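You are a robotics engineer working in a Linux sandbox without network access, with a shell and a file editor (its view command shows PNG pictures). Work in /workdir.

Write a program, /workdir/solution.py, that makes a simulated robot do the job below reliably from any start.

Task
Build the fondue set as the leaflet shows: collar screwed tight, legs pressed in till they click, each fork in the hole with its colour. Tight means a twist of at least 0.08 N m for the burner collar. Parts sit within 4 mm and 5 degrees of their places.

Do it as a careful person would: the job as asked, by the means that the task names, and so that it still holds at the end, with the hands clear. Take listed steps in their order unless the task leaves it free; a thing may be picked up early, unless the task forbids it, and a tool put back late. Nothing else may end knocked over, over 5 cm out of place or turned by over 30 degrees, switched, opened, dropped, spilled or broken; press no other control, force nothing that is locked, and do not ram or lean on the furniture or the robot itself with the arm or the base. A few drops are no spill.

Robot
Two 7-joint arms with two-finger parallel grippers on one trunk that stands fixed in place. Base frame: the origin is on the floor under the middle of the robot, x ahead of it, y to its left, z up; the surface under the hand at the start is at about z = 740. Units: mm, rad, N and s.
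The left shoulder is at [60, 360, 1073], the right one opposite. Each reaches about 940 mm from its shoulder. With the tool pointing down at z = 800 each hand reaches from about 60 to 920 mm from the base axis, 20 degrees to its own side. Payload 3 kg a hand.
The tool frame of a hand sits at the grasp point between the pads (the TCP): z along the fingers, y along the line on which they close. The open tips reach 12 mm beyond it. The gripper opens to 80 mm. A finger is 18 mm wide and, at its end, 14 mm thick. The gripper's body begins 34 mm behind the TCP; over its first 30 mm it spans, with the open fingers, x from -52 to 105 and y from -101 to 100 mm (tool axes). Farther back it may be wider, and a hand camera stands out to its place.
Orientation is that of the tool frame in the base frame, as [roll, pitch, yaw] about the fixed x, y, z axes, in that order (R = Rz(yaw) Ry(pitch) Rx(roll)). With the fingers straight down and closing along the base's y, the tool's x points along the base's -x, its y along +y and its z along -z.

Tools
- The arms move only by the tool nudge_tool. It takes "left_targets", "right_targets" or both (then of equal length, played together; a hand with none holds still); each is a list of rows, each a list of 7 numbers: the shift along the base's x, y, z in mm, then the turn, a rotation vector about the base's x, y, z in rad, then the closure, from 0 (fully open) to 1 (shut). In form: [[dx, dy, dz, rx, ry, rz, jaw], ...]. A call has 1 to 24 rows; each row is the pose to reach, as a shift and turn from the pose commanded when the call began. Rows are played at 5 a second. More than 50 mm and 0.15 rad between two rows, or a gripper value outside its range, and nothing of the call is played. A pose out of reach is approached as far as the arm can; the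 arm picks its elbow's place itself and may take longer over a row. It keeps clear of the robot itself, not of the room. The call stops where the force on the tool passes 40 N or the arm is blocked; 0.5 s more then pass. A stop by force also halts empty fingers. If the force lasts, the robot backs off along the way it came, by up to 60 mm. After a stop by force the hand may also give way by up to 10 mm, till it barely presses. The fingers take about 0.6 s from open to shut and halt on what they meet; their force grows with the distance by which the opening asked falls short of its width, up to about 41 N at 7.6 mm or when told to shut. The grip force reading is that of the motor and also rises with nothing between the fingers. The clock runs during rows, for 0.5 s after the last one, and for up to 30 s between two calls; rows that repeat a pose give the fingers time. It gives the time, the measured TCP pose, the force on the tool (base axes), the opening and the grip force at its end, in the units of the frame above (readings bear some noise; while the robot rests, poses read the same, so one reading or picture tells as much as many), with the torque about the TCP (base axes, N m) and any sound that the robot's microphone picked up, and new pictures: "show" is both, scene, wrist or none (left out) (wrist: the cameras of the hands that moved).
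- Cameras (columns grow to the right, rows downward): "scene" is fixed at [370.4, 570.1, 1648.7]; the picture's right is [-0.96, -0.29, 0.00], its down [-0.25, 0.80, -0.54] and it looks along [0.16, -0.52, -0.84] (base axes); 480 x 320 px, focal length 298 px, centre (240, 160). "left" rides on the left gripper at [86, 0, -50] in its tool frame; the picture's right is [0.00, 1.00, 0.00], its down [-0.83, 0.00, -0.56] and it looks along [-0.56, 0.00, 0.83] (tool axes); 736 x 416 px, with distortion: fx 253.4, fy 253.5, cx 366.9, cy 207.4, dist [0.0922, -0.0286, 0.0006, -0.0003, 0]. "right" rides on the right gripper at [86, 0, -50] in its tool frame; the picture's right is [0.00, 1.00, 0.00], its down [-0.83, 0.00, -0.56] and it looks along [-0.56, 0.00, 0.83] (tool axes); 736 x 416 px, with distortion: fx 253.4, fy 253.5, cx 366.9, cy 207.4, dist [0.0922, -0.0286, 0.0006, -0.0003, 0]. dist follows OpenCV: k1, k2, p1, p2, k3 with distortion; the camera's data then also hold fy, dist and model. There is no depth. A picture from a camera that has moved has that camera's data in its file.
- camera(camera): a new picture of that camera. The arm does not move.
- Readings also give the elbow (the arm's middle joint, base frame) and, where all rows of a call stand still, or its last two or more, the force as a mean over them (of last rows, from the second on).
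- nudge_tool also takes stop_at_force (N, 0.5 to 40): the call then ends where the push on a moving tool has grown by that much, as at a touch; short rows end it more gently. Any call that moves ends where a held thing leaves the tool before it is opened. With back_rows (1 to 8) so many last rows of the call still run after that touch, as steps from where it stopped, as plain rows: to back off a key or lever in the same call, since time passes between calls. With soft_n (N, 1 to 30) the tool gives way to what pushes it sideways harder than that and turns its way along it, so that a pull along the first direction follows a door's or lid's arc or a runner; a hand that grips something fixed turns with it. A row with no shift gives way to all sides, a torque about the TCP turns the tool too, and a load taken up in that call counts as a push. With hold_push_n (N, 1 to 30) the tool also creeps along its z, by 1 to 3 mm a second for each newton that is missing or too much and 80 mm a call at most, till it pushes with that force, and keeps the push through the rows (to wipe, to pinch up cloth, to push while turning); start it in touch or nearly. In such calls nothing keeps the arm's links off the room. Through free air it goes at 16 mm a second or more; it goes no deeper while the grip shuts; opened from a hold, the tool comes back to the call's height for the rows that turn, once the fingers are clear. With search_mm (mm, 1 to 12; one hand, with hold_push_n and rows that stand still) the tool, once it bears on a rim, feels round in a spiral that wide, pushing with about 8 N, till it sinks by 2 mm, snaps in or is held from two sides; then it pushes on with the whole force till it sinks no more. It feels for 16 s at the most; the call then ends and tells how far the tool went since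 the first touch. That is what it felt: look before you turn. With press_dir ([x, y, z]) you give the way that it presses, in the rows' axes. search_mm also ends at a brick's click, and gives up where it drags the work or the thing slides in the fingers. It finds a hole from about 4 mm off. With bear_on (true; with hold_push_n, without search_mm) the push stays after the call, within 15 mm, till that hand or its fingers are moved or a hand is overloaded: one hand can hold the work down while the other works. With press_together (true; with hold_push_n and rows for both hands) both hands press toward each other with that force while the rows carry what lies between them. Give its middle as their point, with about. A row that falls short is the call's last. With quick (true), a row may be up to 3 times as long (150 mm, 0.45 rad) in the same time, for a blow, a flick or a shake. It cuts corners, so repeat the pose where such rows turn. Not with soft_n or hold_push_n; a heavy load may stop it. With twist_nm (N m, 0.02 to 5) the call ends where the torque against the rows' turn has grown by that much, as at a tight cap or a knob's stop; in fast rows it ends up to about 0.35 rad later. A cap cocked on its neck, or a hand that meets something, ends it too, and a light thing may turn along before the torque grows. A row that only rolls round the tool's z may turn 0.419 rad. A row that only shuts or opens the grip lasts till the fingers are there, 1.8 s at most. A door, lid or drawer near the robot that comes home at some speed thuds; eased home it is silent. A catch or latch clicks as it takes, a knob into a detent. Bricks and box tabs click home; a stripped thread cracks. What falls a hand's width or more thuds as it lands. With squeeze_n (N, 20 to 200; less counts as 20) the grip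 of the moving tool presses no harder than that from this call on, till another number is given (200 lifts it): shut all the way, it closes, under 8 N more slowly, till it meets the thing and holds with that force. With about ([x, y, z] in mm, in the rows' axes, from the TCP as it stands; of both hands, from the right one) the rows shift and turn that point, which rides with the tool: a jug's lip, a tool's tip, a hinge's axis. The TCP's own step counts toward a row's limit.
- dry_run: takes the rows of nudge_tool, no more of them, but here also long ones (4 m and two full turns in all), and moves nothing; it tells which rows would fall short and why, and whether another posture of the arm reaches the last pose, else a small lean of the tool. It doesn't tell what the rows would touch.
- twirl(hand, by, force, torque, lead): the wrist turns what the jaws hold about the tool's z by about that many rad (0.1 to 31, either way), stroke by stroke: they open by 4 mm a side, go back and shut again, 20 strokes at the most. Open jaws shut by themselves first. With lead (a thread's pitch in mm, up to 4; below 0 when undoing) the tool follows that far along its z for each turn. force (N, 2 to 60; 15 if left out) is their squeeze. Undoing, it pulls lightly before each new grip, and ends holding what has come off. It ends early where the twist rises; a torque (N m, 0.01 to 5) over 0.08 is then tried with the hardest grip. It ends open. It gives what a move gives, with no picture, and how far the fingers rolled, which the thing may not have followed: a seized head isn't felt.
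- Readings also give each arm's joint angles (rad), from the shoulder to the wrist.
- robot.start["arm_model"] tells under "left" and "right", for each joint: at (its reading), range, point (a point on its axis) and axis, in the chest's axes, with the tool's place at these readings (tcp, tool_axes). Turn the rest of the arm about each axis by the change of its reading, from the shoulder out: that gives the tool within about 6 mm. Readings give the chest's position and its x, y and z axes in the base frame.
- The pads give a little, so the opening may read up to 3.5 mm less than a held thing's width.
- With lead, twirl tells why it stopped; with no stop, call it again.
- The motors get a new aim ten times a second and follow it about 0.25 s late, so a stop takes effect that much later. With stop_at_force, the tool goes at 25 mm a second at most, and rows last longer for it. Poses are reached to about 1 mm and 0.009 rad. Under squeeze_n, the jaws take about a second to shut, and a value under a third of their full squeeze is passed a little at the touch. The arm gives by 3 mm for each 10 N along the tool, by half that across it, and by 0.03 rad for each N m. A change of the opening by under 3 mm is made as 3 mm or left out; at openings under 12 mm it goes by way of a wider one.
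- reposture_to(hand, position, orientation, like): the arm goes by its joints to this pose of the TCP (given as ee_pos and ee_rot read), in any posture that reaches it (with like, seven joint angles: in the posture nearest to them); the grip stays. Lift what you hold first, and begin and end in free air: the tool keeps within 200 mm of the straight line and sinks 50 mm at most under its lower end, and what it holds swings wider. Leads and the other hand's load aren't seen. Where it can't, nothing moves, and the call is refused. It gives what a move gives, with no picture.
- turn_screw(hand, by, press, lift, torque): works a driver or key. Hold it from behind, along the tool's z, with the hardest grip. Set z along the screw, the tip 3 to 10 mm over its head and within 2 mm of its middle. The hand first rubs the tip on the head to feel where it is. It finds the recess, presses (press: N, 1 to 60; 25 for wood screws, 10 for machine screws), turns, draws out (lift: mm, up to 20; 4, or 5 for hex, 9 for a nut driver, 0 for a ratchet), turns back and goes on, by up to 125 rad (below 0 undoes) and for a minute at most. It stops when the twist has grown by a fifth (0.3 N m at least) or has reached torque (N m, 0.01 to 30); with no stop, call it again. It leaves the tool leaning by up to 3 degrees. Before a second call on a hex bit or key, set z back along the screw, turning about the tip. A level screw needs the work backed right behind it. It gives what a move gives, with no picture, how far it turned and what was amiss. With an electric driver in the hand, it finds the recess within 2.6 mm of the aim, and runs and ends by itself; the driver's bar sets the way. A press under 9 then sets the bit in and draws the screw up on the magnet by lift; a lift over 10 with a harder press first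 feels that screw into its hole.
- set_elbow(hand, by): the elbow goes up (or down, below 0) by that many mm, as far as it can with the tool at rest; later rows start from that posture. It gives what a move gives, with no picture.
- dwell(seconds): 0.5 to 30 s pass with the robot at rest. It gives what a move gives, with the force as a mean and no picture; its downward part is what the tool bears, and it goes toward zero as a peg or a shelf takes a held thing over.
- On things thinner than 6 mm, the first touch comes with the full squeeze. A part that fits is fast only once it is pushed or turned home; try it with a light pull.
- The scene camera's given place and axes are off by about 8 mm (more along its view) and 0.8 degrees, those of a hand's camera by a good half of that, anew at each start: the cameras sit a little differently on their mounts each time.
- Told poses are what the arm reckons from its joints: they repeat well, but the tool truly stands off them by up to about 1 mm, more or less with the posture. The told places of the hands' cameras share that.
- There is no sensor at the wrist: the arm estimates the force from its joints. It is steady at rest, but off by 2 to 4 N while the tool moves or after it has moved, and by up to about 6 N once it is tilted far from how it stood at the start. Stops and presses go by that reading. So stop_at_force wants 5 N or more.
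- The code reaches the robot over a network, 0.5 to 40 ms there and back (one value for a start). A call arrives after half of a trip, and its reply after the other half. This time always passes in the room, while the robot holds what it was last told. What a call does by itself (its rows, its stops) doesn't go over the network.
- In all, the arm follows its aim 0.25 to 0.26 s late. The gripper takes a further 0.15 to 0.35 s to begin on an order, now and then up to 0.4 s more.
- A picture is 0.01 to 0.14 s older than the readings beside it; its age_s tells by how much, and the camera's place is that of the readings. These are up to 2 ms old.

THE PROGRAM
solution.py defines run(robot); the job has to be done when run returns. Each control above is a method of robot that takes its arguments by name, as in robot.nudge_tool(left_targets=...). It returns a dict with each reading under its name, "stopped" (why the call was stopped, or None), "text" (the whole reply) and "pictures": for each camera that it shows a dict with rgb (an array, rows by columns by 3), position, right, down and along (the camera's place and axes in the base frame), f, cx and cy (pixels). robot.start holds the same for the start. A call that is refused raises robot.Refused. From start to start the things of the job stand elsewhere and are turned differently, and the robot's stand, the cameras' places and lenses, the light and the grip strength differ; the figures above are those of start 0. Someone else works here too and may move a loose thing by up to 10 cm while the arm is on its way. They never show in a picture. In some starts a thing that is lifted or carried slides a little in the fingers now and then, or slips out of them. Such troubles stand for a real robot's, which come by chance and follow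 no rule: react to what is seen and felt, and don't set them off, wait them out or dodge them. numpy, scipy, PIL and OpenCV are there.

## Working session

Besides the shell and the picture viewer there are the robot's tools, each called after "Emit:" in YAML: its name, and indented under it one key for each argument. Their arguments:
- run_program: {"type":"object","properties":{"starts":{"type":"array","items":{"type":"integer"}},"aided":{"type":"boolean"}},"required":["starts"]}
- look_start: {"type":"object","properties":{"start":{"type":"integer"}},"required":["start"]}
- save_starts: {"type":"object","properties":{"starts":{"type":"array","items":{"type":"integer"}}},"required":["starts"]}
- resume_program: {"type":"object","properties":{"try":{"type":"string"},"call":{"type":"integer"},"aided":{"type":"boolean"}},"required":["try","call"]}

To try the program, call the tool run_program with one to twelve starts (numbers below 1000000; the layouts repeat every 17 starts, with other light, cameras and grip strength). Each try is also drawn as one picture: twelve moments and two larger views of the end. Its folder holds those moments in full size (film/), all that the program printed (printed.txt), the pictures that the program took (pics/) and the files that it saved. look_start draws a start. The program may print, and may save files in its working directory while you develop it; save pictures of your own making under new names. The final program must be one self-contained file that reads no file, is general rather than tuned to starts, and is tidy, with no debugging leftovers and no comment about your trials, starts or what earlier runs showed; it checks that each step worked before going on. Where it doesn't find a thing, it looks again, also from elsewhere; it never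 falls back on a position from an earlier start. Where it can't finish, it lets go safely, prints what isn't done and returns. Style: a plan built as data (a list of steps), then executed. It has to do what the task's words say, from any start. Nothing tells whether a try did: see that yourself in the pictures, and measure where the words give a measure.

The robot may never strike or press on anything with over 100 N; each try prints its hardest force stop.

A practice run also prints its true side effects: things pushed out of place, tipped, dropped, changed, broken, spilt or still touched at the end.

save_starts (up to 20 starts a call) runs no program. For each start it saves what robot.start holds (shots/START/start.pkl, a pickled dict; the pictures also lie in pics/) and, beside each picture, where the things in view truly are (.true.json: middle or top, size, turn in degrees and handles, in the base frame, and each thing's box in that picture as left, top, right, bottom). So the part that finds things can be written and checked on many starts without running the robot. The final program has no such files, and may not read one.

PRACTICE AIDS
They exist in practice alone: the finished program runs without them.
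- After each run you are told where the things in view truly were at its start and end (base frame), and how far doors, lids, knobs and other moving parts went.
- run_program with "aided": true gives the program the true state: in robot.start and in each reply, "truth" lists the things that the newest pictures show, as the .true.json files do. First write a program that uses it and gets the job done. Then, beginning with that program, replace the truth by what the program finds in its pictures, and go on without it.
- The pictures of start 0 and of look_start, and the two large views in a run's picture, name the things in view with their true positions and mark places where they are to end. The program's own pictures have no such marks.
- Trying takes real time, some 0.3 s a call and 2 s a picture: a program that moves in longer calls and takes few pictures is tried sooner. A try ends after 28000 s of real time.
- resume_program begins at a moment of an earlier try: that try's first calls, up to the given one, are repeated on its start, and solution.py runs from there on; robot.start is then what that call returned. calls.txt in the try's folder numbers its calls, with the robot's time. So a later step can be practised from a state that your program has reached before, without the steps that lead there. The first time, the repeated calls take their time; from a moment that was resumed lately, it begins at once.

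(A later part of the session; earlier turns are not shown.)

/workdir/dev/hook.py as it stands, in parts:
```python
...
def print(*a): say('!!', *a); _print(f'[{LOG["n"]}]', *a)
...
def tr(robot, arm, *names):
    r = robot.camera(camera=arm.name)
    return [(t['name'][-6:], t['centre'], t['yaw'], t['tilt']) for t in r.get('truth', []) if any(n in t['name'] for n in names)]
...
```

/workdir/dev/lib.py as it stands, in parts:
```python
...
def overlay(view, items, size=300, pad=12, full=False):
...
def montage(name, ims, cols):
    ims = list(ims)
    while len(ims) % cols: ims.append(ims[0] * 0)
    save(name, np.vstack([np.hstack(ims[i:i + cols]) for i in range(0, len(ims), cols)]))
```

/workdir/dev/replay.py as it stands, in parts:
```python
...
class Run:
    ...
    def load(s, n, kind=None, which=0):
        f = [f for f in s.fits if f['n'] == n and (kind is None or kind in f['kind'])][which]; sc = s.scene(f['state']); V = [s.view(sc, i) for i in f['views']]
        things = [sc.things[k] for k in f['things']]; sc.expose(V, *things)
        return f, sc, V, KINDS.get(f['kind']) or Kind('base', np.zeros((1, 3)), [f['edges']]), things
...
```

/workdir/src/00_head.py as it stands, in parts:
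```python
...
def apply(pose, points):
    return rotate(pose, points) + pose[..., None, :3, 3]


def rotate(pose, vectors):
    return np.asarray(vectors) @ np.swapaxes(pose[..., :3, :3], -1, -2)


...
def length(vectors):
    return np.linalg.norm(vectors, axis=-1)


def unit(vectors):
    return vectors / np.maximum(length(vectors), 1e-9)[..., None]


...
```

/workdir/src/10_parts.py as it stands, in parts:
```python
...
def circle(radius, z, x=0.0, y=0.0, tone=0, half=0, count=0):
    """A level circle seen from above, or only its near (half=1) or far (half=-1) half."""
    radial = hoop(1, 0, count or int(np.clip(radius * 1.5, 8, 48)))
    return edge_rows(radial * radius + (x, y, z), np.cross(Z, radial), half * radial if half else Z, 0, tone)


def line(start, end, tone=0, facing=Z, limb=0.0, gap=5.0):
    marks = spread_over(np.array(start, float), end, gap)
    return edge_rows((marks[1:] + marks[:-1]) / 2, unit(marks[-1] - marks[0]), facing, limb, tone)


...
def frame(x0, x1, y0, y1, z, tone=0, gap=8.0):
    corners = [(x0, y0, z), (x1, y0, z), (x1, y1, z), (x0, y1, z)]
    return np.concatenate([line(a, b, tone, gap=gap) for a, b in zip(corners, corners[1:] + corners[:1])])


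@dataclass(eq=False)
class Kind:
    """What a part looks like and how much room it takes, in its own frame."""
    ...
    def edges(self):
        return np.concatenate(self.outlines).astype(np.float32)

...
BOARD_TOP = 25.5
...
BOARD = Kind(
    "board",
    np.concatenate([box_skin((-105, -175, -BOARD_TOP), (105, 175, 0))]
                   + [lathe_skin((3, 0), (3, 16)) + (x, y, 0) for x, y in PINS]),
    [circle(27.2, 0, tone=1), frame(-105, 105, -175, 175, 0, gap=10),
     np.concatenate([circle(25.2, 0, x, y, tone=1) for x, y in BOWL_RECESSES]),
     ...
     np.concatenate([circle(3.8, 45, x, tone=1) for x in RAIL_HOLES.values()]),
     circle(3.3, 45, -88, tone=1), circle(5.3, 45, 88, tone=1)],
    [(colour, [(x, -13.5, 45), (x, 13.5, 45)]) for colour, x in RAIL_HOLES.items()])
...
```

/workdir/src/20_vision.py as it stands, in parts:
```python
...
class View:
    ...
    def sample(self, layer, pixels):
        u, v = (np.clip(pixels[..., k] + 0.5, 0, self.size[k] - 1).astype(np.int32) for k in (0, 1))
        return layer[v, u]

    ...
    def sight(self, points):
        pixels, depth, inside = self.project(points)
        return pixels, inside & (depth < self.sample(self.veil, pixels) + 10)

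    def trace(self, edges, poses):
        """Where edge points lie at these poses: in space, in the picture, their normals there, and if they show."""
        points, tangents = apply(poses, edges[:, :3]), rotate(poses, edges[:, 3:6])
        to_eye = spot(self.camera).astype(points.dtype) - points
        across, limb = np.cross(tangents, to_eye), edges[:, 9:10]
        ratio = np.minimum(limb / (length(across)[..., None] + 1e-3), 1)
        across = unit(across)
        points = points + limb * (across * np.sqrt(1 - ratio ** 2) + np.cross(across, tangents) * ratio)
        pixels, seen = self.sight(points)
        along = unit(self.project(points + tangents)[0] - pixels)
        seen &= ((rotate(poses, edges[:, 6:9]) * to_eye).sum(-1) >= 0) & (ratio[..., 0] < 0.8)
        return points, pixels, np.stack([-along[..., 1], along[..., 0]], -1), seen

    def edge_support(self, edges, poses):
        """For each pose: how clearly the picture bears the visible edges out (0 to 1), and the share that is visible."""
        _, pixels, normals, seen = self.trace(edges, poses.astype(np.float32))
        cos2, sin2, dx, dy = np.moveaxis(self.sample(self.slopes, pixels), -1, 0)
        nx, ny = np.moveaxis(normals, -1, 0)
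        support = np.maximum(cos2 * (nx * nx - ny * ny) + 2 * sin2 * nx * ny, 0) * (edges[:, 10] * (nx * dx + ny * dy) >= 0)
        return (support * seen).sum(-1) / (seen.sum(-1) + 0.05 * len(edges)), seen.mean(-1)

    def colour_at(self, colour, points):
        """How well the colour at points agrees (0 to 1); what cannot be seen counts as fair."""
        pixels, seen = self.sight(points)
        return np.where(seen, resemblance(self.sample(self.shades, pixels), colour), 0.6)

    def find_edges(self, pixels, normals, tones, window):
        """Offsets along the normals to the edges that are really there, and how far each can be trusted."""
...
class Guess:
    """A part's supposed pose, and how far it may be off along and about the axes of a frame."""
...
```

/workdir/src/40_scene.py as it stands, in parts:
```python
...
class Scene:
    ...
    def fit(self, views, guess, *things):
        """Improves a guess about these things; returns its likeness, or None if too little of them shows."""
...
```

```bash
cd /workdir; cat dev/hook.py dev/build.sh dev/resume.sh dev/show.sh dev/replay.py dev/from.py dev/lib.py; ls runs
```

```text
# ---- dev hooks
import pickle, time, re, os, traceback
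np.set_printoptions(precision=2, suppress=True, linewidth=220)
KINDS = {k.name: k for k in list(globals().values()) + list(FORKS.values()) if isinstance(k, Kind)}
LOG = dict(n=0, fits=[], states={}, t=0, truth={}); _T0 = time.time()
_logf = open('log.txt', 'w'); _print = print
def say(*a): _print(f'[{LOG["n"]}]', *a, file=_logf, flush=True)
def print(*a): say('!!', *a); _print(f'[{LOG["n"]}]', *a)
class Proxy:
    def __init__(s, r): s.r = r; s.start = r.start; s.Refused = r.Refused
    def __getattr__(s, name):
        def call(**k):
            LOG['n'] += 1
            try: rep = getattr(s.r, name)(**k)
            except s.r.Refused as e: say('REFUSED', name, e); raise
            LOG['t'] = rep.get('t', LOG['t'])
            for t in rep.get('truth') or []: LOG['truth'].setdefault(t['name'], []).append((LOG['n'], t))
            if name != 'camera':
                h = k.get('hand') or ('left' if 'left_targets' in k else 'right')
                extra = [l for l in rep['text'].split('\n') if not re.match(r'(t:|left_|right_|chest|\w+ joints allow)', l) and l.strip()]
                opts = {a: b for a, b in k.items() if not a.endswith('targets') and a not in ('hand', 'position', 'orientation', 'like')}
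                if extra or rep['stopped'] or set(opts) - {'stop_at_force', 'squeeze_n'} or name not in ('nudge_tool', 'reposture_to'):
                    say(' ', name if name != 'nudge_tool' else '', h[0], opts, np.array(rep[h + '_ee_pos']), 'F', np.array(rep[h + '_ft_force']), 'op', rep[h + '_opening'], '|', re.sub(r'; the commanded pose now.*?got|\(\w+ hand\): the force on the tool changed by as much as was asked', '', ' / '.join(extra))[:400])
            if name != 'camera':
                LOG.setdefault('reads', {})[LOG['n']] = {a: b for a, b in rep.items() if a.startswith(('left_', 'right_'))}
            return rep
        return call
def _state(sc): return dict(level=sc.level, floor=sc.floor, low=sc.low, high=sc.high, things=[(t.kind.name, t.pose, t.seat) for t in sc.things],
    arms=[(a.mount, a.jaw, sc.things.index(a.held) if a.held in sc.things else None, a.grip, a.least_opening) for a in sc.arms])
def _restore(sc, st):
    sc.level, sc.floor, sc.low, sc.high = st['level'], st['floor'], st['low'], st['high']
    sc.things = [Thing(KINDS[k], p, s) for k, p, s in st['things']]; sc.board = sc.things[0]
    for a, (m, j, h, g, l) in zip(sc.arms, st['arms']): a.mount, a.jaw, a.held, a.grip, a.least_opening = m, j, None if h is None else sc.things[h], g, l
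_look = Scene.look
def _l(sc, arm):
    v = _look(sc, arm); v.info = dict(n=LOG['n'], hand=arm.name, tool=v.tool, mount=v.mount, arms=[dict(a.readings, pictures=None, text=None, truth=None) for a in sc.arms[:1]][0]); return v
Scene.look = _l
_fit = Scene.fit
def _f(sc, views, g, *things):
    m = _fit(sc, views, g, *things)
    say(f'    fit {g.kind.name} x{len(views)} {-1 if m is None else m:.2f} d', g.change[:3], np.degrees(g.change[3:]).round(1))
    LOG['fits'].append(dict(n=LOG['n'], kind=g.kind.name, edges=g.kind.edges if g.kind.name not in KINDS else None, pose=g.pose, best=g.best, slack=g.slack, frame=g.frame, m=m, views=[v.info for v in views], state=_state(sc), things=[sc.things.index(t) for t in things if t in sc.things]))
    return m
Scene.fit = _f
def _wrap(name, before=None, after=None):
    f = globals()[name]
    def g(*a, **k):
        if before: before(*a, **k)
        r = f(*a, **k)
        if after: after(r, *a, **k)
        return r
    globals()[name] = g
def _dump(): pickle.dump(LOG, open('log.pkl', 'wb'))
def _step(sc, step):
    i = [k for k, s in enumerate(PLAN) if s is step][0]; LOG['states'][i] = (LOG['n'], _state(sc)); say(f'=== {i} {step.kind.name} t={LOG["t"]:.0f} real={time.time() - _T0:.0f}'); _dump()
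_wrap('carry_out', _step)
_wrap('pick', lambda sc, th, h: say('  pick', h.arm.name, th.centre.round(), 'cost %.1f' % h.cost, 'grip', spot(h.grip.pose).round(), 'z', h.grip.pose[:3, 2], 'q', h.posture),
      lambda r, sc, th, h: say('  picked: op', h.arm.opening, 'F', h.arm.reading('ft_force'), 'M', h.arm.reading('moment')))
_wrap('insert', lambda sc, arm, st: say('  insert'), lambda r, sc, arm, st: say('  inserted at', spot(inverse(sc.board.pose @ r) @ arm.held.pose), 'F', arm.reading('ft_force')))
_G = {}
_wrap('gauge_grip', lambda sc, arm, v: _G.update(g=arm.grip), lambda r, sc, arm, v: (lambda d: (length(spot(d)) > 2.5 or length(turn_between(np.eye(4), d)) > 0.04 or not r) and say('  GRIP changed', r, spot(d), np.degrees(turn_between(np.eye(4), d)), 'op', arm.opening))(inverse(arm.grip) @ _G['g']))
_wrap('search', None, lambda r, v, k, *a: say('    search', k.name, len(v), [round(float(m), 2) for m, _ in r]))
_wrap('find', None, lambda r, sc, views, kind, count: say('  found', kind.name, len(views), [apply(p, [kind.middle])[0].round(1).tolist() for p in r]))
_wrap('calibrate', None, lambda r, *a: say('  calibrated %.2f' % r[0], spot(r[1]), np.degrees(heading(r[1])), [spot(m) for m in r[2].values()]))
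def _load(robot, run, i):
    import glob
    L = pickle.load(open(glob.glob(f'/workdir/runs/{run}*/log.pkl')[0], 'rb')); n, st = L['states'][i]
    robot.start = LOG['start'] = L.get('start') or pickle.load(open('/workdir/shots/0/start.pkl', 'rb'))
    LOG['n'] = n; sc = Scene(robot); _restore(sc, st); sc.arms[0].readings.update(robot.dwell(seconds=0.5)); return sc
def tr(robot, arm, *names):
    r = robot.camera(camera=arm.name)
    return [(t['name'][-6:], t['centre'], t['yaw'], t['tilt']) for t in r.get('truth', []) if any(n in t['name'] for n in names)]
_run = run
def run(robot):
    LOG['start'] = {k: v for k, v in robot.start.items() if k != 'pictures'}; LOG['start']['pictures'] = {h: {k: v for k, v in p.items() if k != 'rgb'} for h, p in robot.start.get('pictures', {}).items()}
    try: (globals().get('dev_run') or _run)(Proxy(robot))
    except BaseException: e = '\n'.join(l for l in traceback.format_exc().split('\n') if not re.match(r'\s*[~^]+$', l))[-600:]; say(e); _print(e[-300:])
    finally: say(f'END t={LOG["t"]:.0f} real={time.time() - _T0:.0f}'); _dump()
#!/bin/bash
# usage: build.sh [extra dev files...]
cd /workdir; cat src/*.py "$@" > solution.py; python3 -m py_compile solution.py && wc -l solution.py
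#!/bin/bash
# resume.sh RUN FIRST LAST [extra]
cd /workdir; echo "RUN, FIRST, LAST = '$1', $2, $3" > tmp/args.py; dev/build.sh dev/hook.py tmp/args.py dev/from.py $4
python3 -c "
import pickle,glob
print('resume at', pickle.load(open(glob.glob('runs/$1*/log.pkl')[0],'rb'))['states'][$2][0])"
#!/bin/bash
# show.sh RUN [from call] [to call]: the log without routine pick fits
awk -F'[][]' -v a=${2:-0} -v b=${3:-99999} '/  pick /{p=1} /picked|!!/{p=0} !(p && /  fit / && $0 !~ / 0\.[0-3][0-9] d| -1.00 d/) && (($2>=a && $2<=b) || $0 !~ /^\[/)' /workdir/runs/$1*/log.txt | sed -E 's/ +/ /g; s/\[ /[/g' | cut -c1-${W:-230}
from lib import *
import json
KINDS = {k.name: k for k in list(globals().values()) + list(FORKS.values()) if isinstance(k, Kind)}
class Fake:
    class Refused(Exception): pass
    def __init__(s, n=0): s.start = pickle.load(open(f'/workdir/shots/{n}/start.pkl', 'rb'))
class Run:
    def __init__(s, name):
        s.dir = glob.glob(f'/workdir/runs/{name}*')[0]; s.log = pickle.load(open(s.dir + '/log.pkl', 'rb')); s.fits = s.log['fits']
        cams = [int(l.split()[0]) for l in open(s.dir + '/calls.txt') if l.split()[-1] == 'camera']
        pics = sorted((f for f in glob.glob(s.dir + '/pics/*.png') if not os.path.basename(f).startswith('000')), key=lambda f: int(os.path.basename(f).split('_')[0]))
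        s.pics = dict(zip(cams[::-1], pics[::-1]))
    def scene(s, st):
        sc = Scene(Fake()); sc.level, sc.floor, sc.low, sc.high = st['level'], st['floor'], st['low'], st['high']
        sc.things = [Thing(KINDS[k], p, q) for k, p, q in st['things']]; sc.board = sc.things[0]
        for a, (m, j, h, g, l) in zip(sc.arms, st['arms']): a.mount, a.jaw, a.held, a.grip, a.least_opening = m, j, None if h is None else sc.things[h], g, l
        return sc
    def view(s, sc, i):
        f = s.pics[i['n']]; P = json.load(open(f[:-3] + 'json'))
        P['rgb'] = cv2.imread(f)[..., ::-1]; sc.arms[0].readings.update(i['arms'])
        skin = np.concatenate([a.skin() for a in sc.arms])
        return View(P, i['tool'], i['mount'], i['hand'], skin[length(skin - spot(i['tool'] @ i['mount'])) > 45])
    def load(s, n, kind=None, which=0):
        f = [f for f in s.fits if f['n'] == n and (kind is None or kind in f['kind'])][which]; sc = s.scene(f['state']); V = [s.view(sc, i) for i in f['views']]
        things = [sc.things[k] for k in f['things']]; sc.expose(V, *things)
        return f, sc, V, KINDS.get(f['kind']) or Kind('base', np.zeros((1, 3)), [f['edges']]), things
if __name__ == '__main__':
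    R = Run(sys.argv[1]); ims = []; size = int(os.environ.get('S', 420))
    for a in sys.argv[2:]:
        n, *k = a.split(':'); f, sc, V, kind, th = R.load(int(n), k[0] if k else None, -1)
        for v in V if os.environ.get('ALL') else V[-1:]: ims.append(overlay(v, [(kind, f['best'])], size, pad=int(os.environ.get('PAD', 15)), full=bool(os.environ.get('FULL'))))
    montage('a', ims, min(len(ims), int(os.environ.get('C', 3))))
def dev_run(robot):
    sc = _load(robot, RUN, FIRST)
    for index, step in list(enumerate(PLAN))[FIRST:LAST]:
        if index == 4 and FIRST < 4: bring_near(sc, PLAN[4:])
        carry_out(sc, step)
    _step(sc, PLAN[min(LAST, len(PLAN) - 1)]) if LAST < len(PLAN) else [park(sc, a) for a in sc.arms]
import sys, glob, pickle, time, os
for _f in sorted(glob.glob('/workdir/src/*.py')):
    exec(compile(open(_f).read(), _f, 'exec'), globals())
np.set_printoptions(precision=2, suppress=True, linewidth=200)
def save(n, im): cv2.imwrite(f'/workdir/tmp/{n}.png', np.ascontiguousarray(im[..., ::-1]))
NOM = np.array([[0, -.8274, -.5616, 86], [1, 0, 0, 0], [0, -.5616, .8274, -50], [0, 0, 0, 1.]])
def P4(p, R):
    M = np.eye(4); M[:3, :3] = R; M[:3, 3] = p; return M
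def fingers0(op):
    f = np.r_[box_skin((-10, 0, -6), (10, 14, 12)), box_skin((-10, 4, -20), (10, 20, -6)), box_skin((-10, 6, -36), (10, 26, -20))] + (0, op / 2, 0)
    return np.r_[f, f * (1, -1, 1), box_skin((-22, -101, -60), (22, 101, -34))]
CALS = pickle.load(open('/workdir/dev/cals.pkl', 'rb'))
def dataset(s, cal=True):
    D, T, A = pickle.load(open(glob.glob(f'/workdir/runs/00[67]_start{s}/data.pkl')[0], 'rb'))
    out = []
    for tag, h, P, pose, op in D:
        e = CALS[s][4:10] if h == 'left' else CALS[s][10:16]
        tool = P4(*pose)
        v = View(P, tool, NOM @ twist(np.r_[e[:3], e[3:] / 100]) if cal else NOM, h, apply(tool, fingers0(op))); v.tag = tag
        v.hide_behind(np.zeros((0, 3))); out.append(v)
    return out, T
def truth_pose(t, table=740):
    n = t['name']; c = np.array(t['centre'], float); yaw = np.radians(t['yaw']); base = shift(c[0], c[1], table)
    if n == 'fondue board': return BOARD, base @ turn(Z, yaw + np.pi / 2) @ shift(z=BOARD_TOP)
    if n == 'burner bowl': return BURNER, base @ turn(Z, yaw + np.pi / 2) @ shift(29.3)
    if n == 'cheese pot': return POT, base @ turn(Z, yaw - np.pi / 2) @ shift(-39.5)
    if n == 'fork rail': return RAIL, base @ turn(Z, yaw + np.pi / 2)
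    if n == 'stand leg': return LEG, base @ shift(z=7)
    if 'dipping' in n: return FORKS[n.split()[0]], base @ turn(Z, yaw + np.pi / 2) @ shift(107.5, 0, 20) @ LYING
    k = {'fuel cup': CUP, 'snuffer': SNUFFER, 'pot ring': RING, 'pickle bowl': BOWL, 'burner collar': COLLAR}[n]
    return k, base @ turn(Z, yaw)
def overlay(view, items, size=300, pad=12, full=False):
    pts = []
    for kind, pose in items:
        _, u, _, seen = view.trace(kind.edges, pose); pts.append(u[seen])
    u = np.concatenate(pts) if pts else np.zeros((0, 2))
    if full or not len(u): lo = np.zeros(2, int); hi = view.size
    else: lo = np.maximum(u.min(0) - pad, 0).astype(int); hi = np.minimum(u.max(0) + pad, view.size).astype(int)
    k = size / max(hi - lo)
    im = np.clip(cv2.resize(view.image[lo[1]:hi[1], lo[0]:hi[0]], None, fx=k, fy=k, interpolation=cv2.INTER_CUBIC), 0, 255).astype(np.uint8)
    for q in (u - lo + .5) * k - .5: cv2.circle(im, tuple(int(v) for v in q * 16), 12, (0, 255, 0), -1, cv2.LINE_AA, 4)
    if full: return np.ascontiguousarray(im[::-1, ::-1])
    o = np.zeros((size, size, 3), np.uint8); o[:im.shape[0], :im.shape[1]] = im[:size, :size]; return np.ascontiguousarray(o[::-1, ::-1])
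def montage(name, ims, cols):
    ims = list(ims)
    while len(ims) % cols: ims.append(ims[0] * 0)
    save(name, np.vstack([np.hstack(ims[i:i + cols]) for i in range(0, len(ims), cols)]))
002_start1
003_start0
004_start0
005_start0
006_start0
006_start1
006_start2
006_start3
006_start4
006_start5
006_start6
006_start7
006_start8
007_start10
007_start11
007_start12
007_start13
007_start14
007_start15
007_start16
007_start9
008_start0
009_start0
010_start0
011_start0
012_start0
013_start0
014_start0
015_start0
016_start0
017_start0
018_start0
019_start0
020_start0
```

```bash
cd /workdir; dev/show.sh 020 395 | tail -40; FULL=1 C=2 python3 dev/replay.py 020 407 409
```

```text
[395] fit pickle bowl x1 0.32 d [0.07 0.04 -0.05] [-0.1 0. 0. ]
[395] fit pickle bowl x1 0.32 d [0.15 0.23 -0.1 ] [-0.2 0. 0. ]
[395] fit board x1 0.27 d [0.25 -0.95 0.36] [0.1 0.1 -0.2]
[395] fit base x1 0.27 d [0.22 -0.95 0.42] [0.1 0. -0.2]
[397] l {'stop_at_force': 7} [603.2 -166.2 791.5] F [-0.1 0.3 1.1] op 52.9 | stopped in row 10 
[397] inserted at [-0.31 -1.7 1.31] F [-0.1 0.3 1.1]
[400] fit pickle bowl x1 0.58 d [-0.5 -0.71 1.59] [-0.5 0.4 -0. ]
[400] === 13 fork rail t=835 real=253
[400] pick left [745. 340. 762.] cost 4.1 grip [-85. 0. 38.] z [0.34 0. -0.94] q [-0.2 0.66 0.03 1.62 0.41 0.94 -1.94]
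[407] fit fork rail x1 0.32 d [-0.01 -0.42 0.05] [-0.1 -0. -0. ]
[409] fit fork rail x1 0.13 d [-0.02 0.42 -0.65] [0.7 0. 0.1]
[409] !! fork rail: it is not where it was
[412] search fork rail 1 [0.8]
[412] pick left [744. 340. 762.] cost 4.1 grip [-85. 0. 38.] z [0.34 0. -0.94] q [-0.2 0.66 0.03 1.62 0.41 0.95 -1.94]
[418] fit fork rail x1 0.32 d [-0.32 -0.24 -0.19] [-0.1 -0. -0. ]
[420] fit fork rail x1 0.14 d [-1.37 -1.13 -0.11] [0.1 -0. -1.3]
[420] !! fork rail: it is not where it was
[423] search fork rail 1 [0.8]
[423] pick left [744. 341. 762.] cost 4.1 grip [-85. 0. 38.] z [0.34 0. -0.94] q [-0.2 0.66 0.03 1.62 0.41 0.94 -1.94]
[429] fit fork rail x1 0.32 d [0.33 -0.05 -0.05] [-0.1 -0. -0. ]
[431] fit fork rail x1 0.11 d [0.65 -0.21 -0.27] [0.6 -0.1 0.8]
[431] !! fork rail: it is not where it was
[431] Traceback (most recent call last):
 File "solution.py", line 1586, in run
 try: (globals().get('dev_run') or _run)(Proxy(robot))
 File "solution.py", line 1594, in dev_run
 carry_out(sc, step)
 File "solution.py", line 1559, in g
 r = f(*a, **k)
 File "solution.py", line 1469, in carry_out
 raise Trouble("gave up")
<run_path>.Trouble: gave up

[431] END t=898 real=315
```

View /workdir/tmp/a.png

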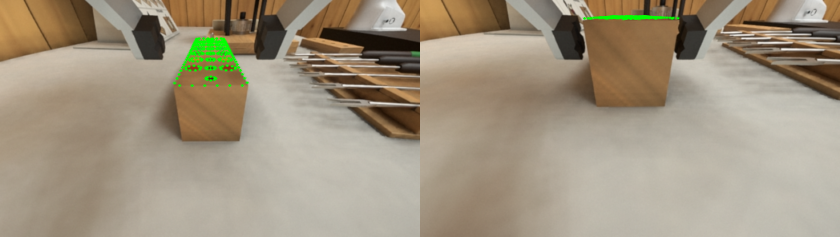

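```bash
cd /workdir; python3 - <<'E'
import re
p='src/10_parts.py'; s=open(p).read()
s=s.replace('''@dataclass(eq=False)
class Kind:''','''def flanks(x, y, low, high, gap=8.0):
    """The upright and lower edges of the four sides of a block."""
    corners = np.array([(-x, -y, low), (x, -y, low), (x, y, low), (-x, y, low)])
    return np.concatenate([line(p, q, facing=unit(np.cross(b - a, Z)), gap=gap) for a, b in zip(corners, np.roll(corners, -1, 0))
                           for p, q in ((a, b), (a, a + (high - low) * Z), (b, b + (high - low) * Z))])


@dataclass(eq=False)
class Kind:''')
s=s.replace('''     circle(3.3, 45, -88, tone=1), circle(5.3, 45, 88, tone=1)],''','''     circle(3.3, 45, -88, tone=1), circle(5.3, 45, 88, tone=1), flanks(100, 22, 0, 45)],''')
open(p,'w').write(s)
p='src/20_vision.py'; s=open(p).read()
s=s.replace('''        seen &= ((rotate(poses, edges[:, 6:9]) * to_eye).sum(-1) >= 0) & (ratio[..., 0] < 0.8)''','''        seen &= ((rotate(poses, edges[:, 6:9]) * unit(to_eye)).sum(-1) >= 0.2 * length(edges[:, 6:9])) & (ratio[..., 0] < 0.8)''')
open(p,'w').write(s)
E
cat > dev/t19.py <<'E'
from replay import *
R = Run(sys.argv[1]); ims=[]
for a in sys.argv[2:]:
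    n, *k = a.split(':'); f, sc, V, kind, th = R.load(int(n), k[0] if k else None, 0)
    g = Guess(kind, f['pose'], f['slack'], f['frame']); m = sc.fit(V, g, *th)
    print(a, kind.name, 'was', f['m'], 'now', m, g.change[:3], np.degrees(g.change[3:]))
    ims.append(overlay(V[-1], [(kind, g.best)], 420, pad=20))
montage('a', ims, min(3, len(ims)))
E
cd dev; python3 t19.py 020 407 409 412 2>&1 | tail -5;  python3 t19.py 020 407 409 395:board
```

```text
                                               ~~~~~~^^^^^^^^^^^^^^^^^^^^^^^^^^^^^^^^
  File "/workdir/dev/replay.py", line 24, in load
    f = [f for f in s.fits if f['n'] == n and (kind is None or kind in f['kind'])][which]; sc = s.scene(f['state']); V = [s.view(sc, i) for i in f['views']]
        ~~~~~~~~~~~~~~~~~~~~~~~~~~~~~~~~~~~~~~~~~~~~~~~~~~~~~~~~~~~~~~~~~~~~~~~~~~^^^^^^^
IndexError: list index out of range
407 fork rail was 0.3209692753410833 now 0.3419516796855304 [ 0.02 -0.32  0.01] [-0.1   0.01 -0.02]
409 fork rail was 0.13268611262929675 now None [0. 0. 0.] [0. 0. 0.]
395:board board was 0.2716822576736004 now 0.2716822576736004 [ 0.25 -0.95  0.36] [ 0.12  0.07 -0.21]
```

View /workdir/tmp/a.png

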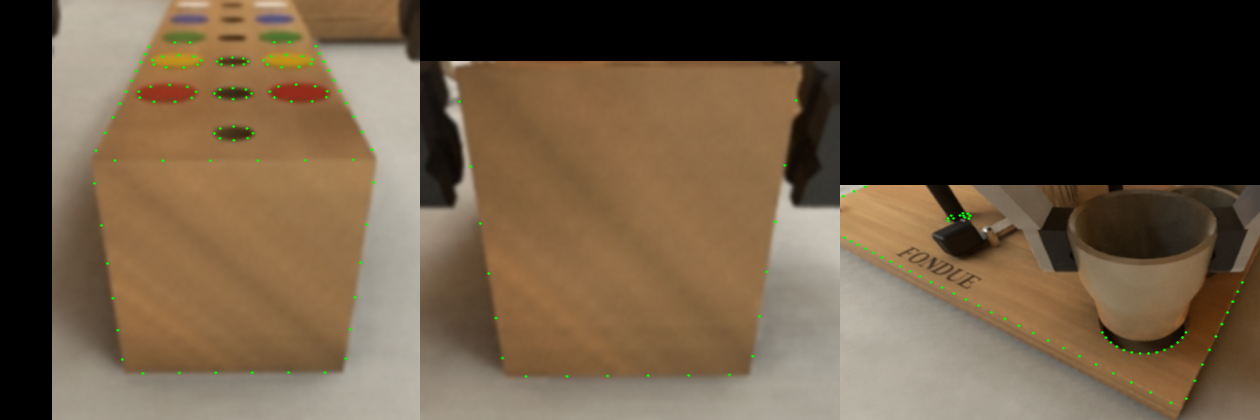

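```bash
cd /workdir; cat > dev/t20.py <<'E'
from replay import *
R = Run(sys.argv[1]); ims=[]
for a in sys.argv[2:]:
    n, *k = a.split(':'); f, sc, V, kind, th = R.load(int(n), k[0] if k else None, 0)
    v = V[-1]; pose = f['best']
    print(a, kind.name, 'support/share', v.edge_support(kind.edges, pose), [np.round(v.edge_support(o, pose), 2).tolist() for o in kind.outlines])
    for c, p in kind.swatches:
        px, seen = v.sight(apply(pose, p)); print('   ', c, v.colour_at(c, apply(pose, p)), v.sample(v.shades, px)[seen][:3].round(3).tolist())
    if kind is BOARD:
        K = Kind('b', BOARD.skin, [flanks(105, 175, -BOARD_TOP, 0, 6), frame(-105, 105, -175, 175, 0)])
        ims.append(overlay(v, [(K, pose)], 900, pad=20))
if ims: montage('a', ims, len(ims))
E
cd dev; python3 t20.py 020 407 409 395:board 395:bowl
```

```text
407 fork rail support/share (np.float64(0.6891866080677166), np.float64(0.313953488372093)) [[0.73, 0.42], [0.65, 0.37], [0.66, 0.33], [0.81, 1.0], [0.0, 0.0], [0.71, 0.16]]
    red [1. 1.] [[0.3840000033378601, 0.42100000381469727, 0.2800000011920929], [0.4180000126361847, 0.37700000405311584, 0.26499998569488525]]
    yellow [1. 1.] [[0.6460000276565552, 0.10899999737739563, 0.36500000953674316], [0.6489999890327454, 0.1120000034570694, 0.34700000286102295]]
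    green [1. 1.] [[0.4269999861717224, -0.12700000405311584, 0.17599999904632568], [0.4620000123977661, -0.07699999958276749, 0.17900000512599945]]
    blue [0.84 0.11] [[0.5550000071525574, 0.009999999776482582, -0.13600000739097595], [0.5559999942779541, 0.035999998450279236, -0.09000000357627869]]
    white [1. 1.] [[1.0369999408721924, 0.028999999165534973, 0.03700000047683716], [1.0089999437332153, 0.035999998450279236, 0.04600000008940697]]
    purple [0. 0.] [[0.5920000076293945, 0.125, 0.028999999165534973], [0.5830000042915344, 0.13500000536441803, 0.039000000804662704]]
409 fork rail support/share (np.float64(0.4336263916709206), np.float64(0.05232558139534884)) [[0.0, 0.0], [0.0, 0.0], [0.0, 0.0], [0.0, 0.0], [0.0, 0.0], [0.65, 0.16]]
    red [0. 0.] [[0.4099999964237213, 0.19099999964237213, 0.2540000081062317], [0.3569999933242798, 0.20800000429153442, 0.2879999876022339]]
    yellow [0.94 0.61] [[0.4480000138282776, 0.15600000321865082, 0.23899999260902405], [0.43799999356269836, 0.1679999977350235, 0.257999986410141]]
    green [0. 0.] [[0.41600000858306885, 0.1469999998807907, 0.2409999966621399], [0.4410000145435333, 0.16300000250339508, 0.2529999911785126]]
    blue [0. 0.] [[0.4480000138282776, 0.09399999678134918, 0.1860000044107437], [0.5350000262260437, 0.09399999678134918, 0.20399999618530273]]
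    white [0. 0.] [[0.39100000262260437, 0.09799999743700027, 0.1770000010728836], [0.5260000228881836, 0.0860000029206276, 0.1940000057220459]]
    purple [0. 0.] [[0.47999998927116394, 0.09000000357627869, 0.14399999380111694], [0.4869999885559082, 0.0820000022649765, 0.18400000035762787]]
395:board board support/share (np.float64(0.4335355264082996), np.float64(0.19174041297935104)) [[0.0, 0.0], [0.46, 0.36], [0.66, 0.13], [0.14, 0.16], [0.05, 0.12]]
    wood [1.  0.6 0.6 0.6 1.  0.6] [[0.5320000052452087, 0.12300000339746475, 0.17499999701976776], [0.5529999732971191, 0.07900000363588333, 0.11800000071525574]]
    table [0.  0.  0.6 0.6 0.6 1. ] [[0.8320000171661377, 0.09200000017881393, 0.14300000667572021], [0.4519999921321869, 0.09200000017881393, 0.1340000033378601], [0.8970000147819519, 0.004000000189989805, 0.008999999612569809]]
395:bowl pickle bowl support/share (np.float64(0.6102848102882981), np.float64(0.6793893129770993)) [[0.54, 0.54], [0.48, 1.0], [0.83, 0.34], [0.79, 1.0], [0.83, 1.0]]
    beige [0.09 0.3  0.1  0.   0.91 1.  ] [[0.17800000309944153, 0.09600000083446503, 0.15700000524520874], [0.20900000631809235, 0.0860000029206276, 0.1469999998807907], [0.22300000488758087, 0.09700000286102295, 0.16899999976158142]]
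```

View /workdir/tmp/a.png

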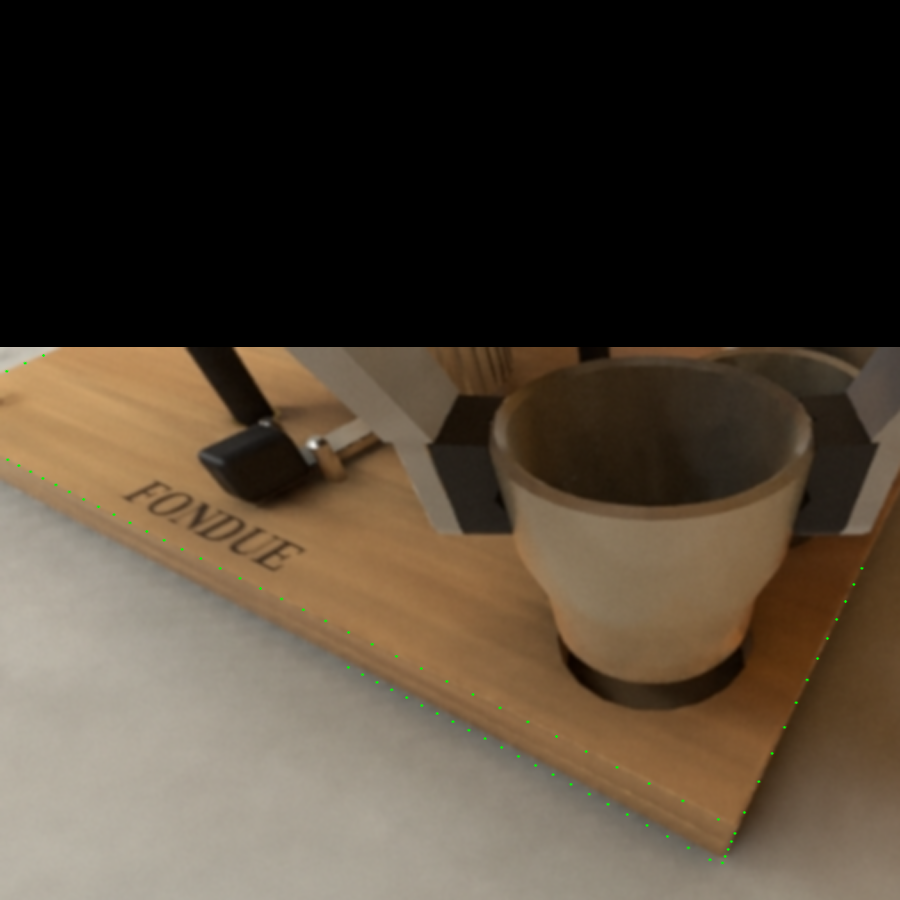

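```bash
cd /workdir; python3 - <<'E'
p='src/10_parts.py'; s=open(p).read()
s=s.replace('''def flanks(x, y, low, high, gap=8.0):
    """The upright and lower edges of the four sides of a block."""
    corners = np.array([(-x, -y, low), (x, -y, low), (x, y, low), (-x, y, low)])
    return np.concatenate([line(p, q, facing=unit(np.cross(b - a, Z)), gap=gap) for a, b in zip(corners, np.roll(corners, -1, 0))
                           for p, q in ((a, b), (a, a + (high - low) * Z), (b, b + (high - low) * Z))])
''','''def flanks(x, y, low, high, count=8):
    """The upright and lower edges of the four sides of a block."""
    corners, up = np.array([(-x, -y, low), (x, -y, low), (x, y, low), (-x, y, low)]), (high - low) * Z
    return np.concatenate([line(p, q, facing=unit(np.cross(b - a, Z)), gap=np.clip(length(q - p) / count, 5, 10))
                           for a, b in zip(corners, np.roll(corners, -1, 0)) for p, q in ((a, b), (a, a + up), (b, b + up))])
''')
open(p,'w').write(s)
E
cat > dev/t21.py <<'E'
from replay import *
zs = np.arange(-27, -18, .5); tot = np.zeros(len(zs)); w = 0
for run in ('019', '020', '013'):
    R = Run(run)
    for f in R.fits:
        if f['kind'] != 'board' or not f['m'] or f['m'] < .3: continue
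        try: f, sc, V, kind, th = R.load(f['n'], 'board', 0)
        except KeyError: continue
        v = V[-1]
        for i, z in enumerate(zs):
            e = flanks(105, 175, z, z + .01)
            e = e[np.abs(e[:, 5]) < .5]
            *tr, seen = v.trace(e, f['best']); px, nr = tr[1][seen], tr[2][seen]
            if seen.sum() < 5: continue
            off, trust = v.find_edges(px, nr, e[seen, 10], 1.5)
            tot[i] += (trust * np.exp(-(off / .7) ** 2)).sum()
print(np.c_[zs, tot].T)
E
cd dev; python3 t21.py
```

```text
[[-27.   -26.5  -26.   -25.5  -25.   -24.5  -24.   -23.5  -23.   -22.5  -22.   -21.5  -21.   -20.5  -20.   -19.5  -19.   -18.5 ]
 [  2.32   2.31   1.22   0.29   0.15   0.17   0.8    4.44  14.44  27.7   30.22  18.87   7.3    1.61   0.36   0.15   0.22   0.73]]
```

```bash
cd /workdir; python3 - <<'E'
p='src/10_parts.py'; s=open(p).read()
s=s.replace('''[circle(27.2, 0, tone=1), frame(-105, 105, -175, 175, 0, gap=10),''','''[circle(27.2, 0, tone=1), frame(-105, 105, -175, 175, 0, gap=10), flanks(105, 175, -22.2, 0),''')
open(p,'w').write(s)
E
cd dev; for f in t4 t5 t6 t7 t8 t9 t10 t11 t12; do echo "--- $f"; cat $f.py | cut -c1-260; done
```

```text
--- t4
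from lib import *
ims=[]
for s,fx,cy in ((0,420,-50),(9,320,0)):
    V,T=dataset(s); W=[v for v in V if v.tag=='leaf']+[[v for v in V if v.tag=='survey'][k] for k in (3,4)]
    F=shift(fx+503,cy-45,740)@turn(Y,np.radians(30))
    ys,zs=np.arange(260,-260,-1.),np.arange(330,-20,-1.)
    g=apply(F,np.stack(np.meshgrid(0,ys,zs,indexing='ij'),-1)[0].transpose(1,0,2))
    for v in W:
        u,seen=v.sight(g); im=(cv2.remap(v.image,u.astype(np.float32),None,cv2.INTER_CUBIC)*seen[...,None]).clip(0,255).astype(np.uint8)
        for k in range(10,520,50): cv2.line(im,(k,340),(k,350),(0,255,0))
        for k in range(30,350,50): cv2.line(im,(0,k),(10,k),(0,255,0))
        ims.append(im)
montage('a',ims,3)
--- t5
from lib import *
for s in map(int,sys.argv[1:]):
    V,T=dataset(s); W=[v for v in V if v.tag in('survey','cal')]; TP=[truth_pose(t) for t in T]
    lo,hi=table_outline(W,740); out=f'{s}'; cloud=[np.zeros((0,3))]; t0=time.time(); ims=[]
    for k,n in [(BOARD,1),(POT,1),(RING,1),(RAIL,1),(BOWL,3),(LEAFLET,1),(LEG_BLOCK,1)]+[(f,1) for f in FORKS.values()]+[(CUP,1),(BURNER,1),(COLLAR,1),(SNUFFER,1)]:
        t=time.time()
        F=search(W[:8],k,shift(z=740)@k.rests[0],lo+10,hi-10,n+1)
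        tp=[q for m,q in TP if m is k]
        err=[min([length(apply(q,[k.middle])[0]-apply(p,[k.middle])[0]) for q in tp]) if tp else -1 for _,p in F]
        bad=len(tp)>=n and max(err[:n])>4
        out+=f'  {k.name[:3]}'+(' BAD' if bad else '')+' '+' '.join(('|' if i==n else '')+f'{100*m:.0f}'+(f'({e:.0f})' if i==n and m>.45 else '') for i,((m,p),e) in enumerate(zip(F,err)))
        if k is LEG:
            c=np.array([spot(p)[:2] for m,p in F[:4]]); c=c[np.argsort(c[:,1])]; out+=f' {length(np.diff(c,axis=0)).round()}'
        cloud+=[apply(p,k.skin) for m,p in F[:n]]
        if k is LEG_BLOCK: cloud+=[apply(F[0][1]@h,LEG.skin) for h in BLOCK_HOLES]; out+=str([round(min(length(spot(F[0][1]@h)-spot(q)) for h in BLOCK_HOLES)) for m,q in TP if m is LEG])
        for v in W[:8]: v.hide_behind(np.concatenate(cloud))
    print(out,f'{time.time()-t0:.0f}s',flush=True)
--- t6
from lib import *
ims=[]
for s,k,i in ((5,FORKS['red'],1),(2,RAIL,0),(3,LEG_BLOCK,0),(13,COLLAR,0),(15,BURNER,0)):
    V,T=dataset(s); W=V[:8]; lo,hi=table_outline(W,740)
    m,p=search(W,k,shift(z=740)@k.rests[0],lo+10,hi-10,2)[i]
    W=sorted(W,key=lambda v:-v.edge_support(k.edges,p)[1]/length(spot(v.camera)-spot(p)))[:4]
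    print(s,k.name,m,spot(p),[np.round(v.edge_support(k.edges,p),2) for v in W],[[round(float(v.colour_at(c,apply(p,q)).mean()),2) for c,q in k.swatches] for v in W])
    ims+=[overlay(v,[(k,p)],330) for v in W]
montage('a',ims,4)
--- t7
from lib import *
class R: pass
r=R(); r.start=pickle.load(open('../shots/0/start.pkl','rb'))
for n in('left','right'):
    a=Arm(r,n,dict(r.start)); print(a.mount, len(hand_skin(80)), len(a.skin()))
    print(a.chain(a.joints[None])[2][0]-a.pose)
    P=np.array([shift(x,a.side*y,z)@turn(Z,yaw)@turn(Y,-t)@DOWN@turn(Z,fl) for x,y,z,yaw,t,fl in [(470,200,1086,0,0,0),(667,0,780,0,0,0),(850,360,780,0,0,0),(880,360,780,0,0,0),(880,100,780,0,.6,np.pi),(400,360,760,0,.78,np.pi),(350,360,760,0,.78,np.pi),(600,1
    t=time.time(); q,l=a.solve(P); print(time.time()-t); print(np.c_[q,l])
    t=time.time(); q,l=a.solve(np.tile(P,(100,1,1))); print(time.time()-t)
--- t8
from lib import *
class R: pass
r=R(); r.start=pickle.load(open('../shots/0/start.pkl','rb'))
A={n:Arm(r,n,dict(r.start)) for n in('left','right')}
taus=np.radians([0,10,20,30,40,50])
for s in range(17):
    T=pickle.load(open(glob.glob(f'/workdir/runs/00[67]_start{s}/data.pkl')[0],'rb'))[1]; TP=[truth_pose(t) for t in T]
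    B=[p for k,p in TP if k is BOARD][0]; F={k.name.split()[0]:p for k,p in TP if k in FORKS.values()}
    out=f'{s:2} B{spot(B)[:2].round()} cap{apply(F["green"],[(0,0,200)])[0,:2].round()}..{apply(F["yellow"],[(0,0,200)])[0,:2].round()}'
    for n,a in A.items():
        ok=[];ok2=[]
        for c,p in F.items():
            base=shift(*apply(p,[(0,0,200)])[0])@turn(Z,np.arctan2(-p[1,2],-p[0,2]))
            P=base@turn(Y,-taus)@DOWN@turn(Z,np.pi)
            ok.append(a.solve(P)[1]>0.08)
            G=np.array([B@shift(RAIL_HOLES[c],145,z)@turn(Z,az)@turn(Y,-(np.pi/2-taus))@DOWN for z in (205,255) for az in (-.3,0,.3)])
            l=a.solve(G.reshape(-1,4,4))[1].reshape(2,3,-1)>0.08; ok2.append(l.all(0).any(0))
        ok=np.array(ok);ok2=np.array(ok2)
        out+=f' {n[0]} pick {ok.sum(0)} put {ok2.sum(0)} both {(ok&ok2).any(1).sum()}'
    print(out)
--- t9
from lib import *
class R: pass
r=R(); r.start=pickle.load(open('../shots/0/start.pkl','rb'))
a=Arm(r,'left',dict(r.start))
taus=np.radians([0,10,20,30,40,50,60])
for x,y in((520,300),(440,400)):
    P=shift(x,y,760)@turn(Y,-taus)@DOWN@turn(Z,np.pi)
    q,l=a.solve(P); print(np.c_[q,l,length(spot(a.chain(q)[2])-spot(P))])
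P=shift(650,150,1000)@turn(Y,-(np.pi/2-taus))@DOWN
q,l=a.solve(P); print(np.c_[q,l,length(spot(a.chain(q)[2])-spot(P))])
--- t10
from lib import *
for s in map(int,sys.argv[1:]):
    V,T=dataset(s,False); W=V[:8]; C=[v for v in V if v.tag=='cal']; B=[truth_pose(t) for t in T if t['name']=='fondue board'][0][1]
    t=time.time(); lo,hi=table_outline(W,740)
    F=search(W,BOARD,shift(z=740+BOARD_TOP),lo,hi,2)
    m,p,M=calibrate(C,[F[0][1],F[0][1]@turn(Z,np.pi)])
    e=[(spot(inverse(NOM@twist(np.r_[c[:3],c[3:]/100]))@M[h])) for h,c in(('left',CALS[s][4:10]),('right',CALS[s][10:16]))]
    print(s,[(round(float(a),2),(spot(q)-spot(B))[:2].round().tolist(),round(heading(q)-heading(B),2).item()) for a,q in F],round(m,2),spot(p)-spot(B),*e,f'{time.time()-t:.0f}s',flush=True)
--- t11
# offline planner test on true layouts
from lib import *
class Fake:
    class Refused(Exception): pass
    def __init__(s, n): s.start = pickle.load(open(f'/workdir/shots/{n}/start.pkl', 'rb'))
def world(n):
    sc = Scene(Fake(n)); V, T = dataset(n)
    sc.low, sc.high = table_outline(V[:8], 740); sc.floor = 740
    sc.things = [Thing(*truth_pose(t)) for t in T if t['name'] not in ('stand leg','burner collar')]
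    sc.board = [t for t in sc.things if t.kind is BOARD][0]; sc.board.seat = np.eye(4)
    for k in (COLLAR, LEAFLET, LEG_BLOCK): sc.expose(V[:8]); sc.things.append(Thing(k, search(V[:8], k, shift(z=740) @ k.rests[0], sc.low + 10, sc.high - 30, 1)[0][1]))
    sc.things += [Thing(LEG, sc.things[-1].pose @ h) for h in BLOCK_HOLES]
    racks = np.array([sc.loose(kind)[0].pose for kind in FORKS.values()]) @ inverse(FORK_IN_RACK)
    sc.things.append(Thing(FORK_RACK, shift(*np.median(spot(racks), 0)) @ turn(Z, np.median(heading(racks)))))
    return sc
def cached(n):
    f = f'/workdir/tmp/world{n}.pkl'
    if not os.path.exists(f):
        sc = world(n); pickle.dump((sc.low, sc.high, [(t.kind.name, t.pose) for t in sc.things]), open(f, 'wb'))
    sc = Scene(Fake(n)); sc.low, sc.high, L = pickle.load(open(f, 'rb')); sc.floor = 740
    K = {k.name: k for k in list(globals().values()) + list(FORKS.values()) if isinstance(k, Kind)}
    sc.things = [Thing(K[a], p) for a, p in L]; sc.board = [t for t in sc.things if t.kind is BOARD][0]; sc.board.seat = np.eye(4)
    return sc
if __name__ == '__main__':
  for n in map(int, sys.argv[1:]):
    sc = cached(n); out = f'{n}:'; t0 = time.time()
    import lib
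    def pk(sc, th, h): globals()['cur'] = th, h
    def sd(sc, arm, stop): global out; cur[0].pose = stop; out += f' <{cur[0].kind.name[:4]}{arm.name[0].upper()}{cur[1].cost:.1f} {spot(stop)[0]:.0f},{spot(stop)[1]:.0f}>'
    lib.pick, lib.set_down = pk, sd
    for i, st in enumerate(PLAN):
        if i == 4:
            try: bring_near(sc, PLAN[4:])
            except Trouble as e: out += f'[!!near {e}]'
        goal = sc.board.pose @ st.seat
        th = min(sc.loose(st.kind), key=lambda e: length(e.centre - spot(goal))); out += f' {st.kind.name.split()[-1][:3] if "fork" not in st.kind.name else st.kind.name[:3]}'
        try:
            for hop in range(3):
                h, stop = plan_carry(sc, th, goal)
                out += f'{h.arm.name[0].upper()}{h.cost:.1f}'
                if st.kind is RAIL or st.kind in FORKS.values(): out += f'({np.degrees(np.arccos(-h.grip.pose[2,2])):.0f}' + (f',{h.grip.pose[0,3]:.0f})' if st.kind is RAIL else f'{"u" if h.grip.pose[2,0]>0 else "d"})')
                if stop is None: break
                th.pose = stop; out += '>'
        except Trouble as e: out += f'[!!{e}]'
        th.pose, th.seat = goal, st.seat
    print(n,out[out.index('snu')+7:].replace('leg',''), f'{time.time()-t0:.0f}s', flush=True)
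--- t12
from t11 import *
def why(sc, th):
    print('  ', th.kind.name, th.centre.round(), 'in leaflet frame', apply(inverse(sc.loose(LEAFLET)[0].pose), [th.centre])[0].round(), 'hi', sc.high)
    for arm in sc.arms:
        room = Room(sc, arm, sc.others(th), False); st = Stance(room, th.kind, th.pose, GRIPS[th.kind])
        ways = list(zip(*np.nonzero(np.isfinite(st.costs)))); res = []
        for w in ways:
            hs = np.array([3, 12, 35, 65, 100]); lo, hi = st.postures[w]; P = raised(st.tools[w], hs); sk = hand_skin(st.choice[w[0]].opening - 5)
            g = room.gaps(P, lo + np.outer(hs / 100, hi - lo), sk, 12); d = room.distances(apply(P[np.argmin(g)], sk), 12)
            res.append((g.min(), g.round().tolist(), w, sk[np.argmin(d)].round().tolist(), d.min()))
        print('     ', arm.name, len(ways), max(res) if res else None)
for n in map(int, sys.argv[1:]):
    sc = cached(n); print(n)
    for th in sc.things:
        if th.kind in (BOWL, RAIL, *FORKS.values()):
            if not best_of(cheapest(Stance(Room(sc, arm, sc.others(th), False), th.kind, th.pose, GRIPS[th.kind])) for arm in sc.arms): why(sc, th)
```

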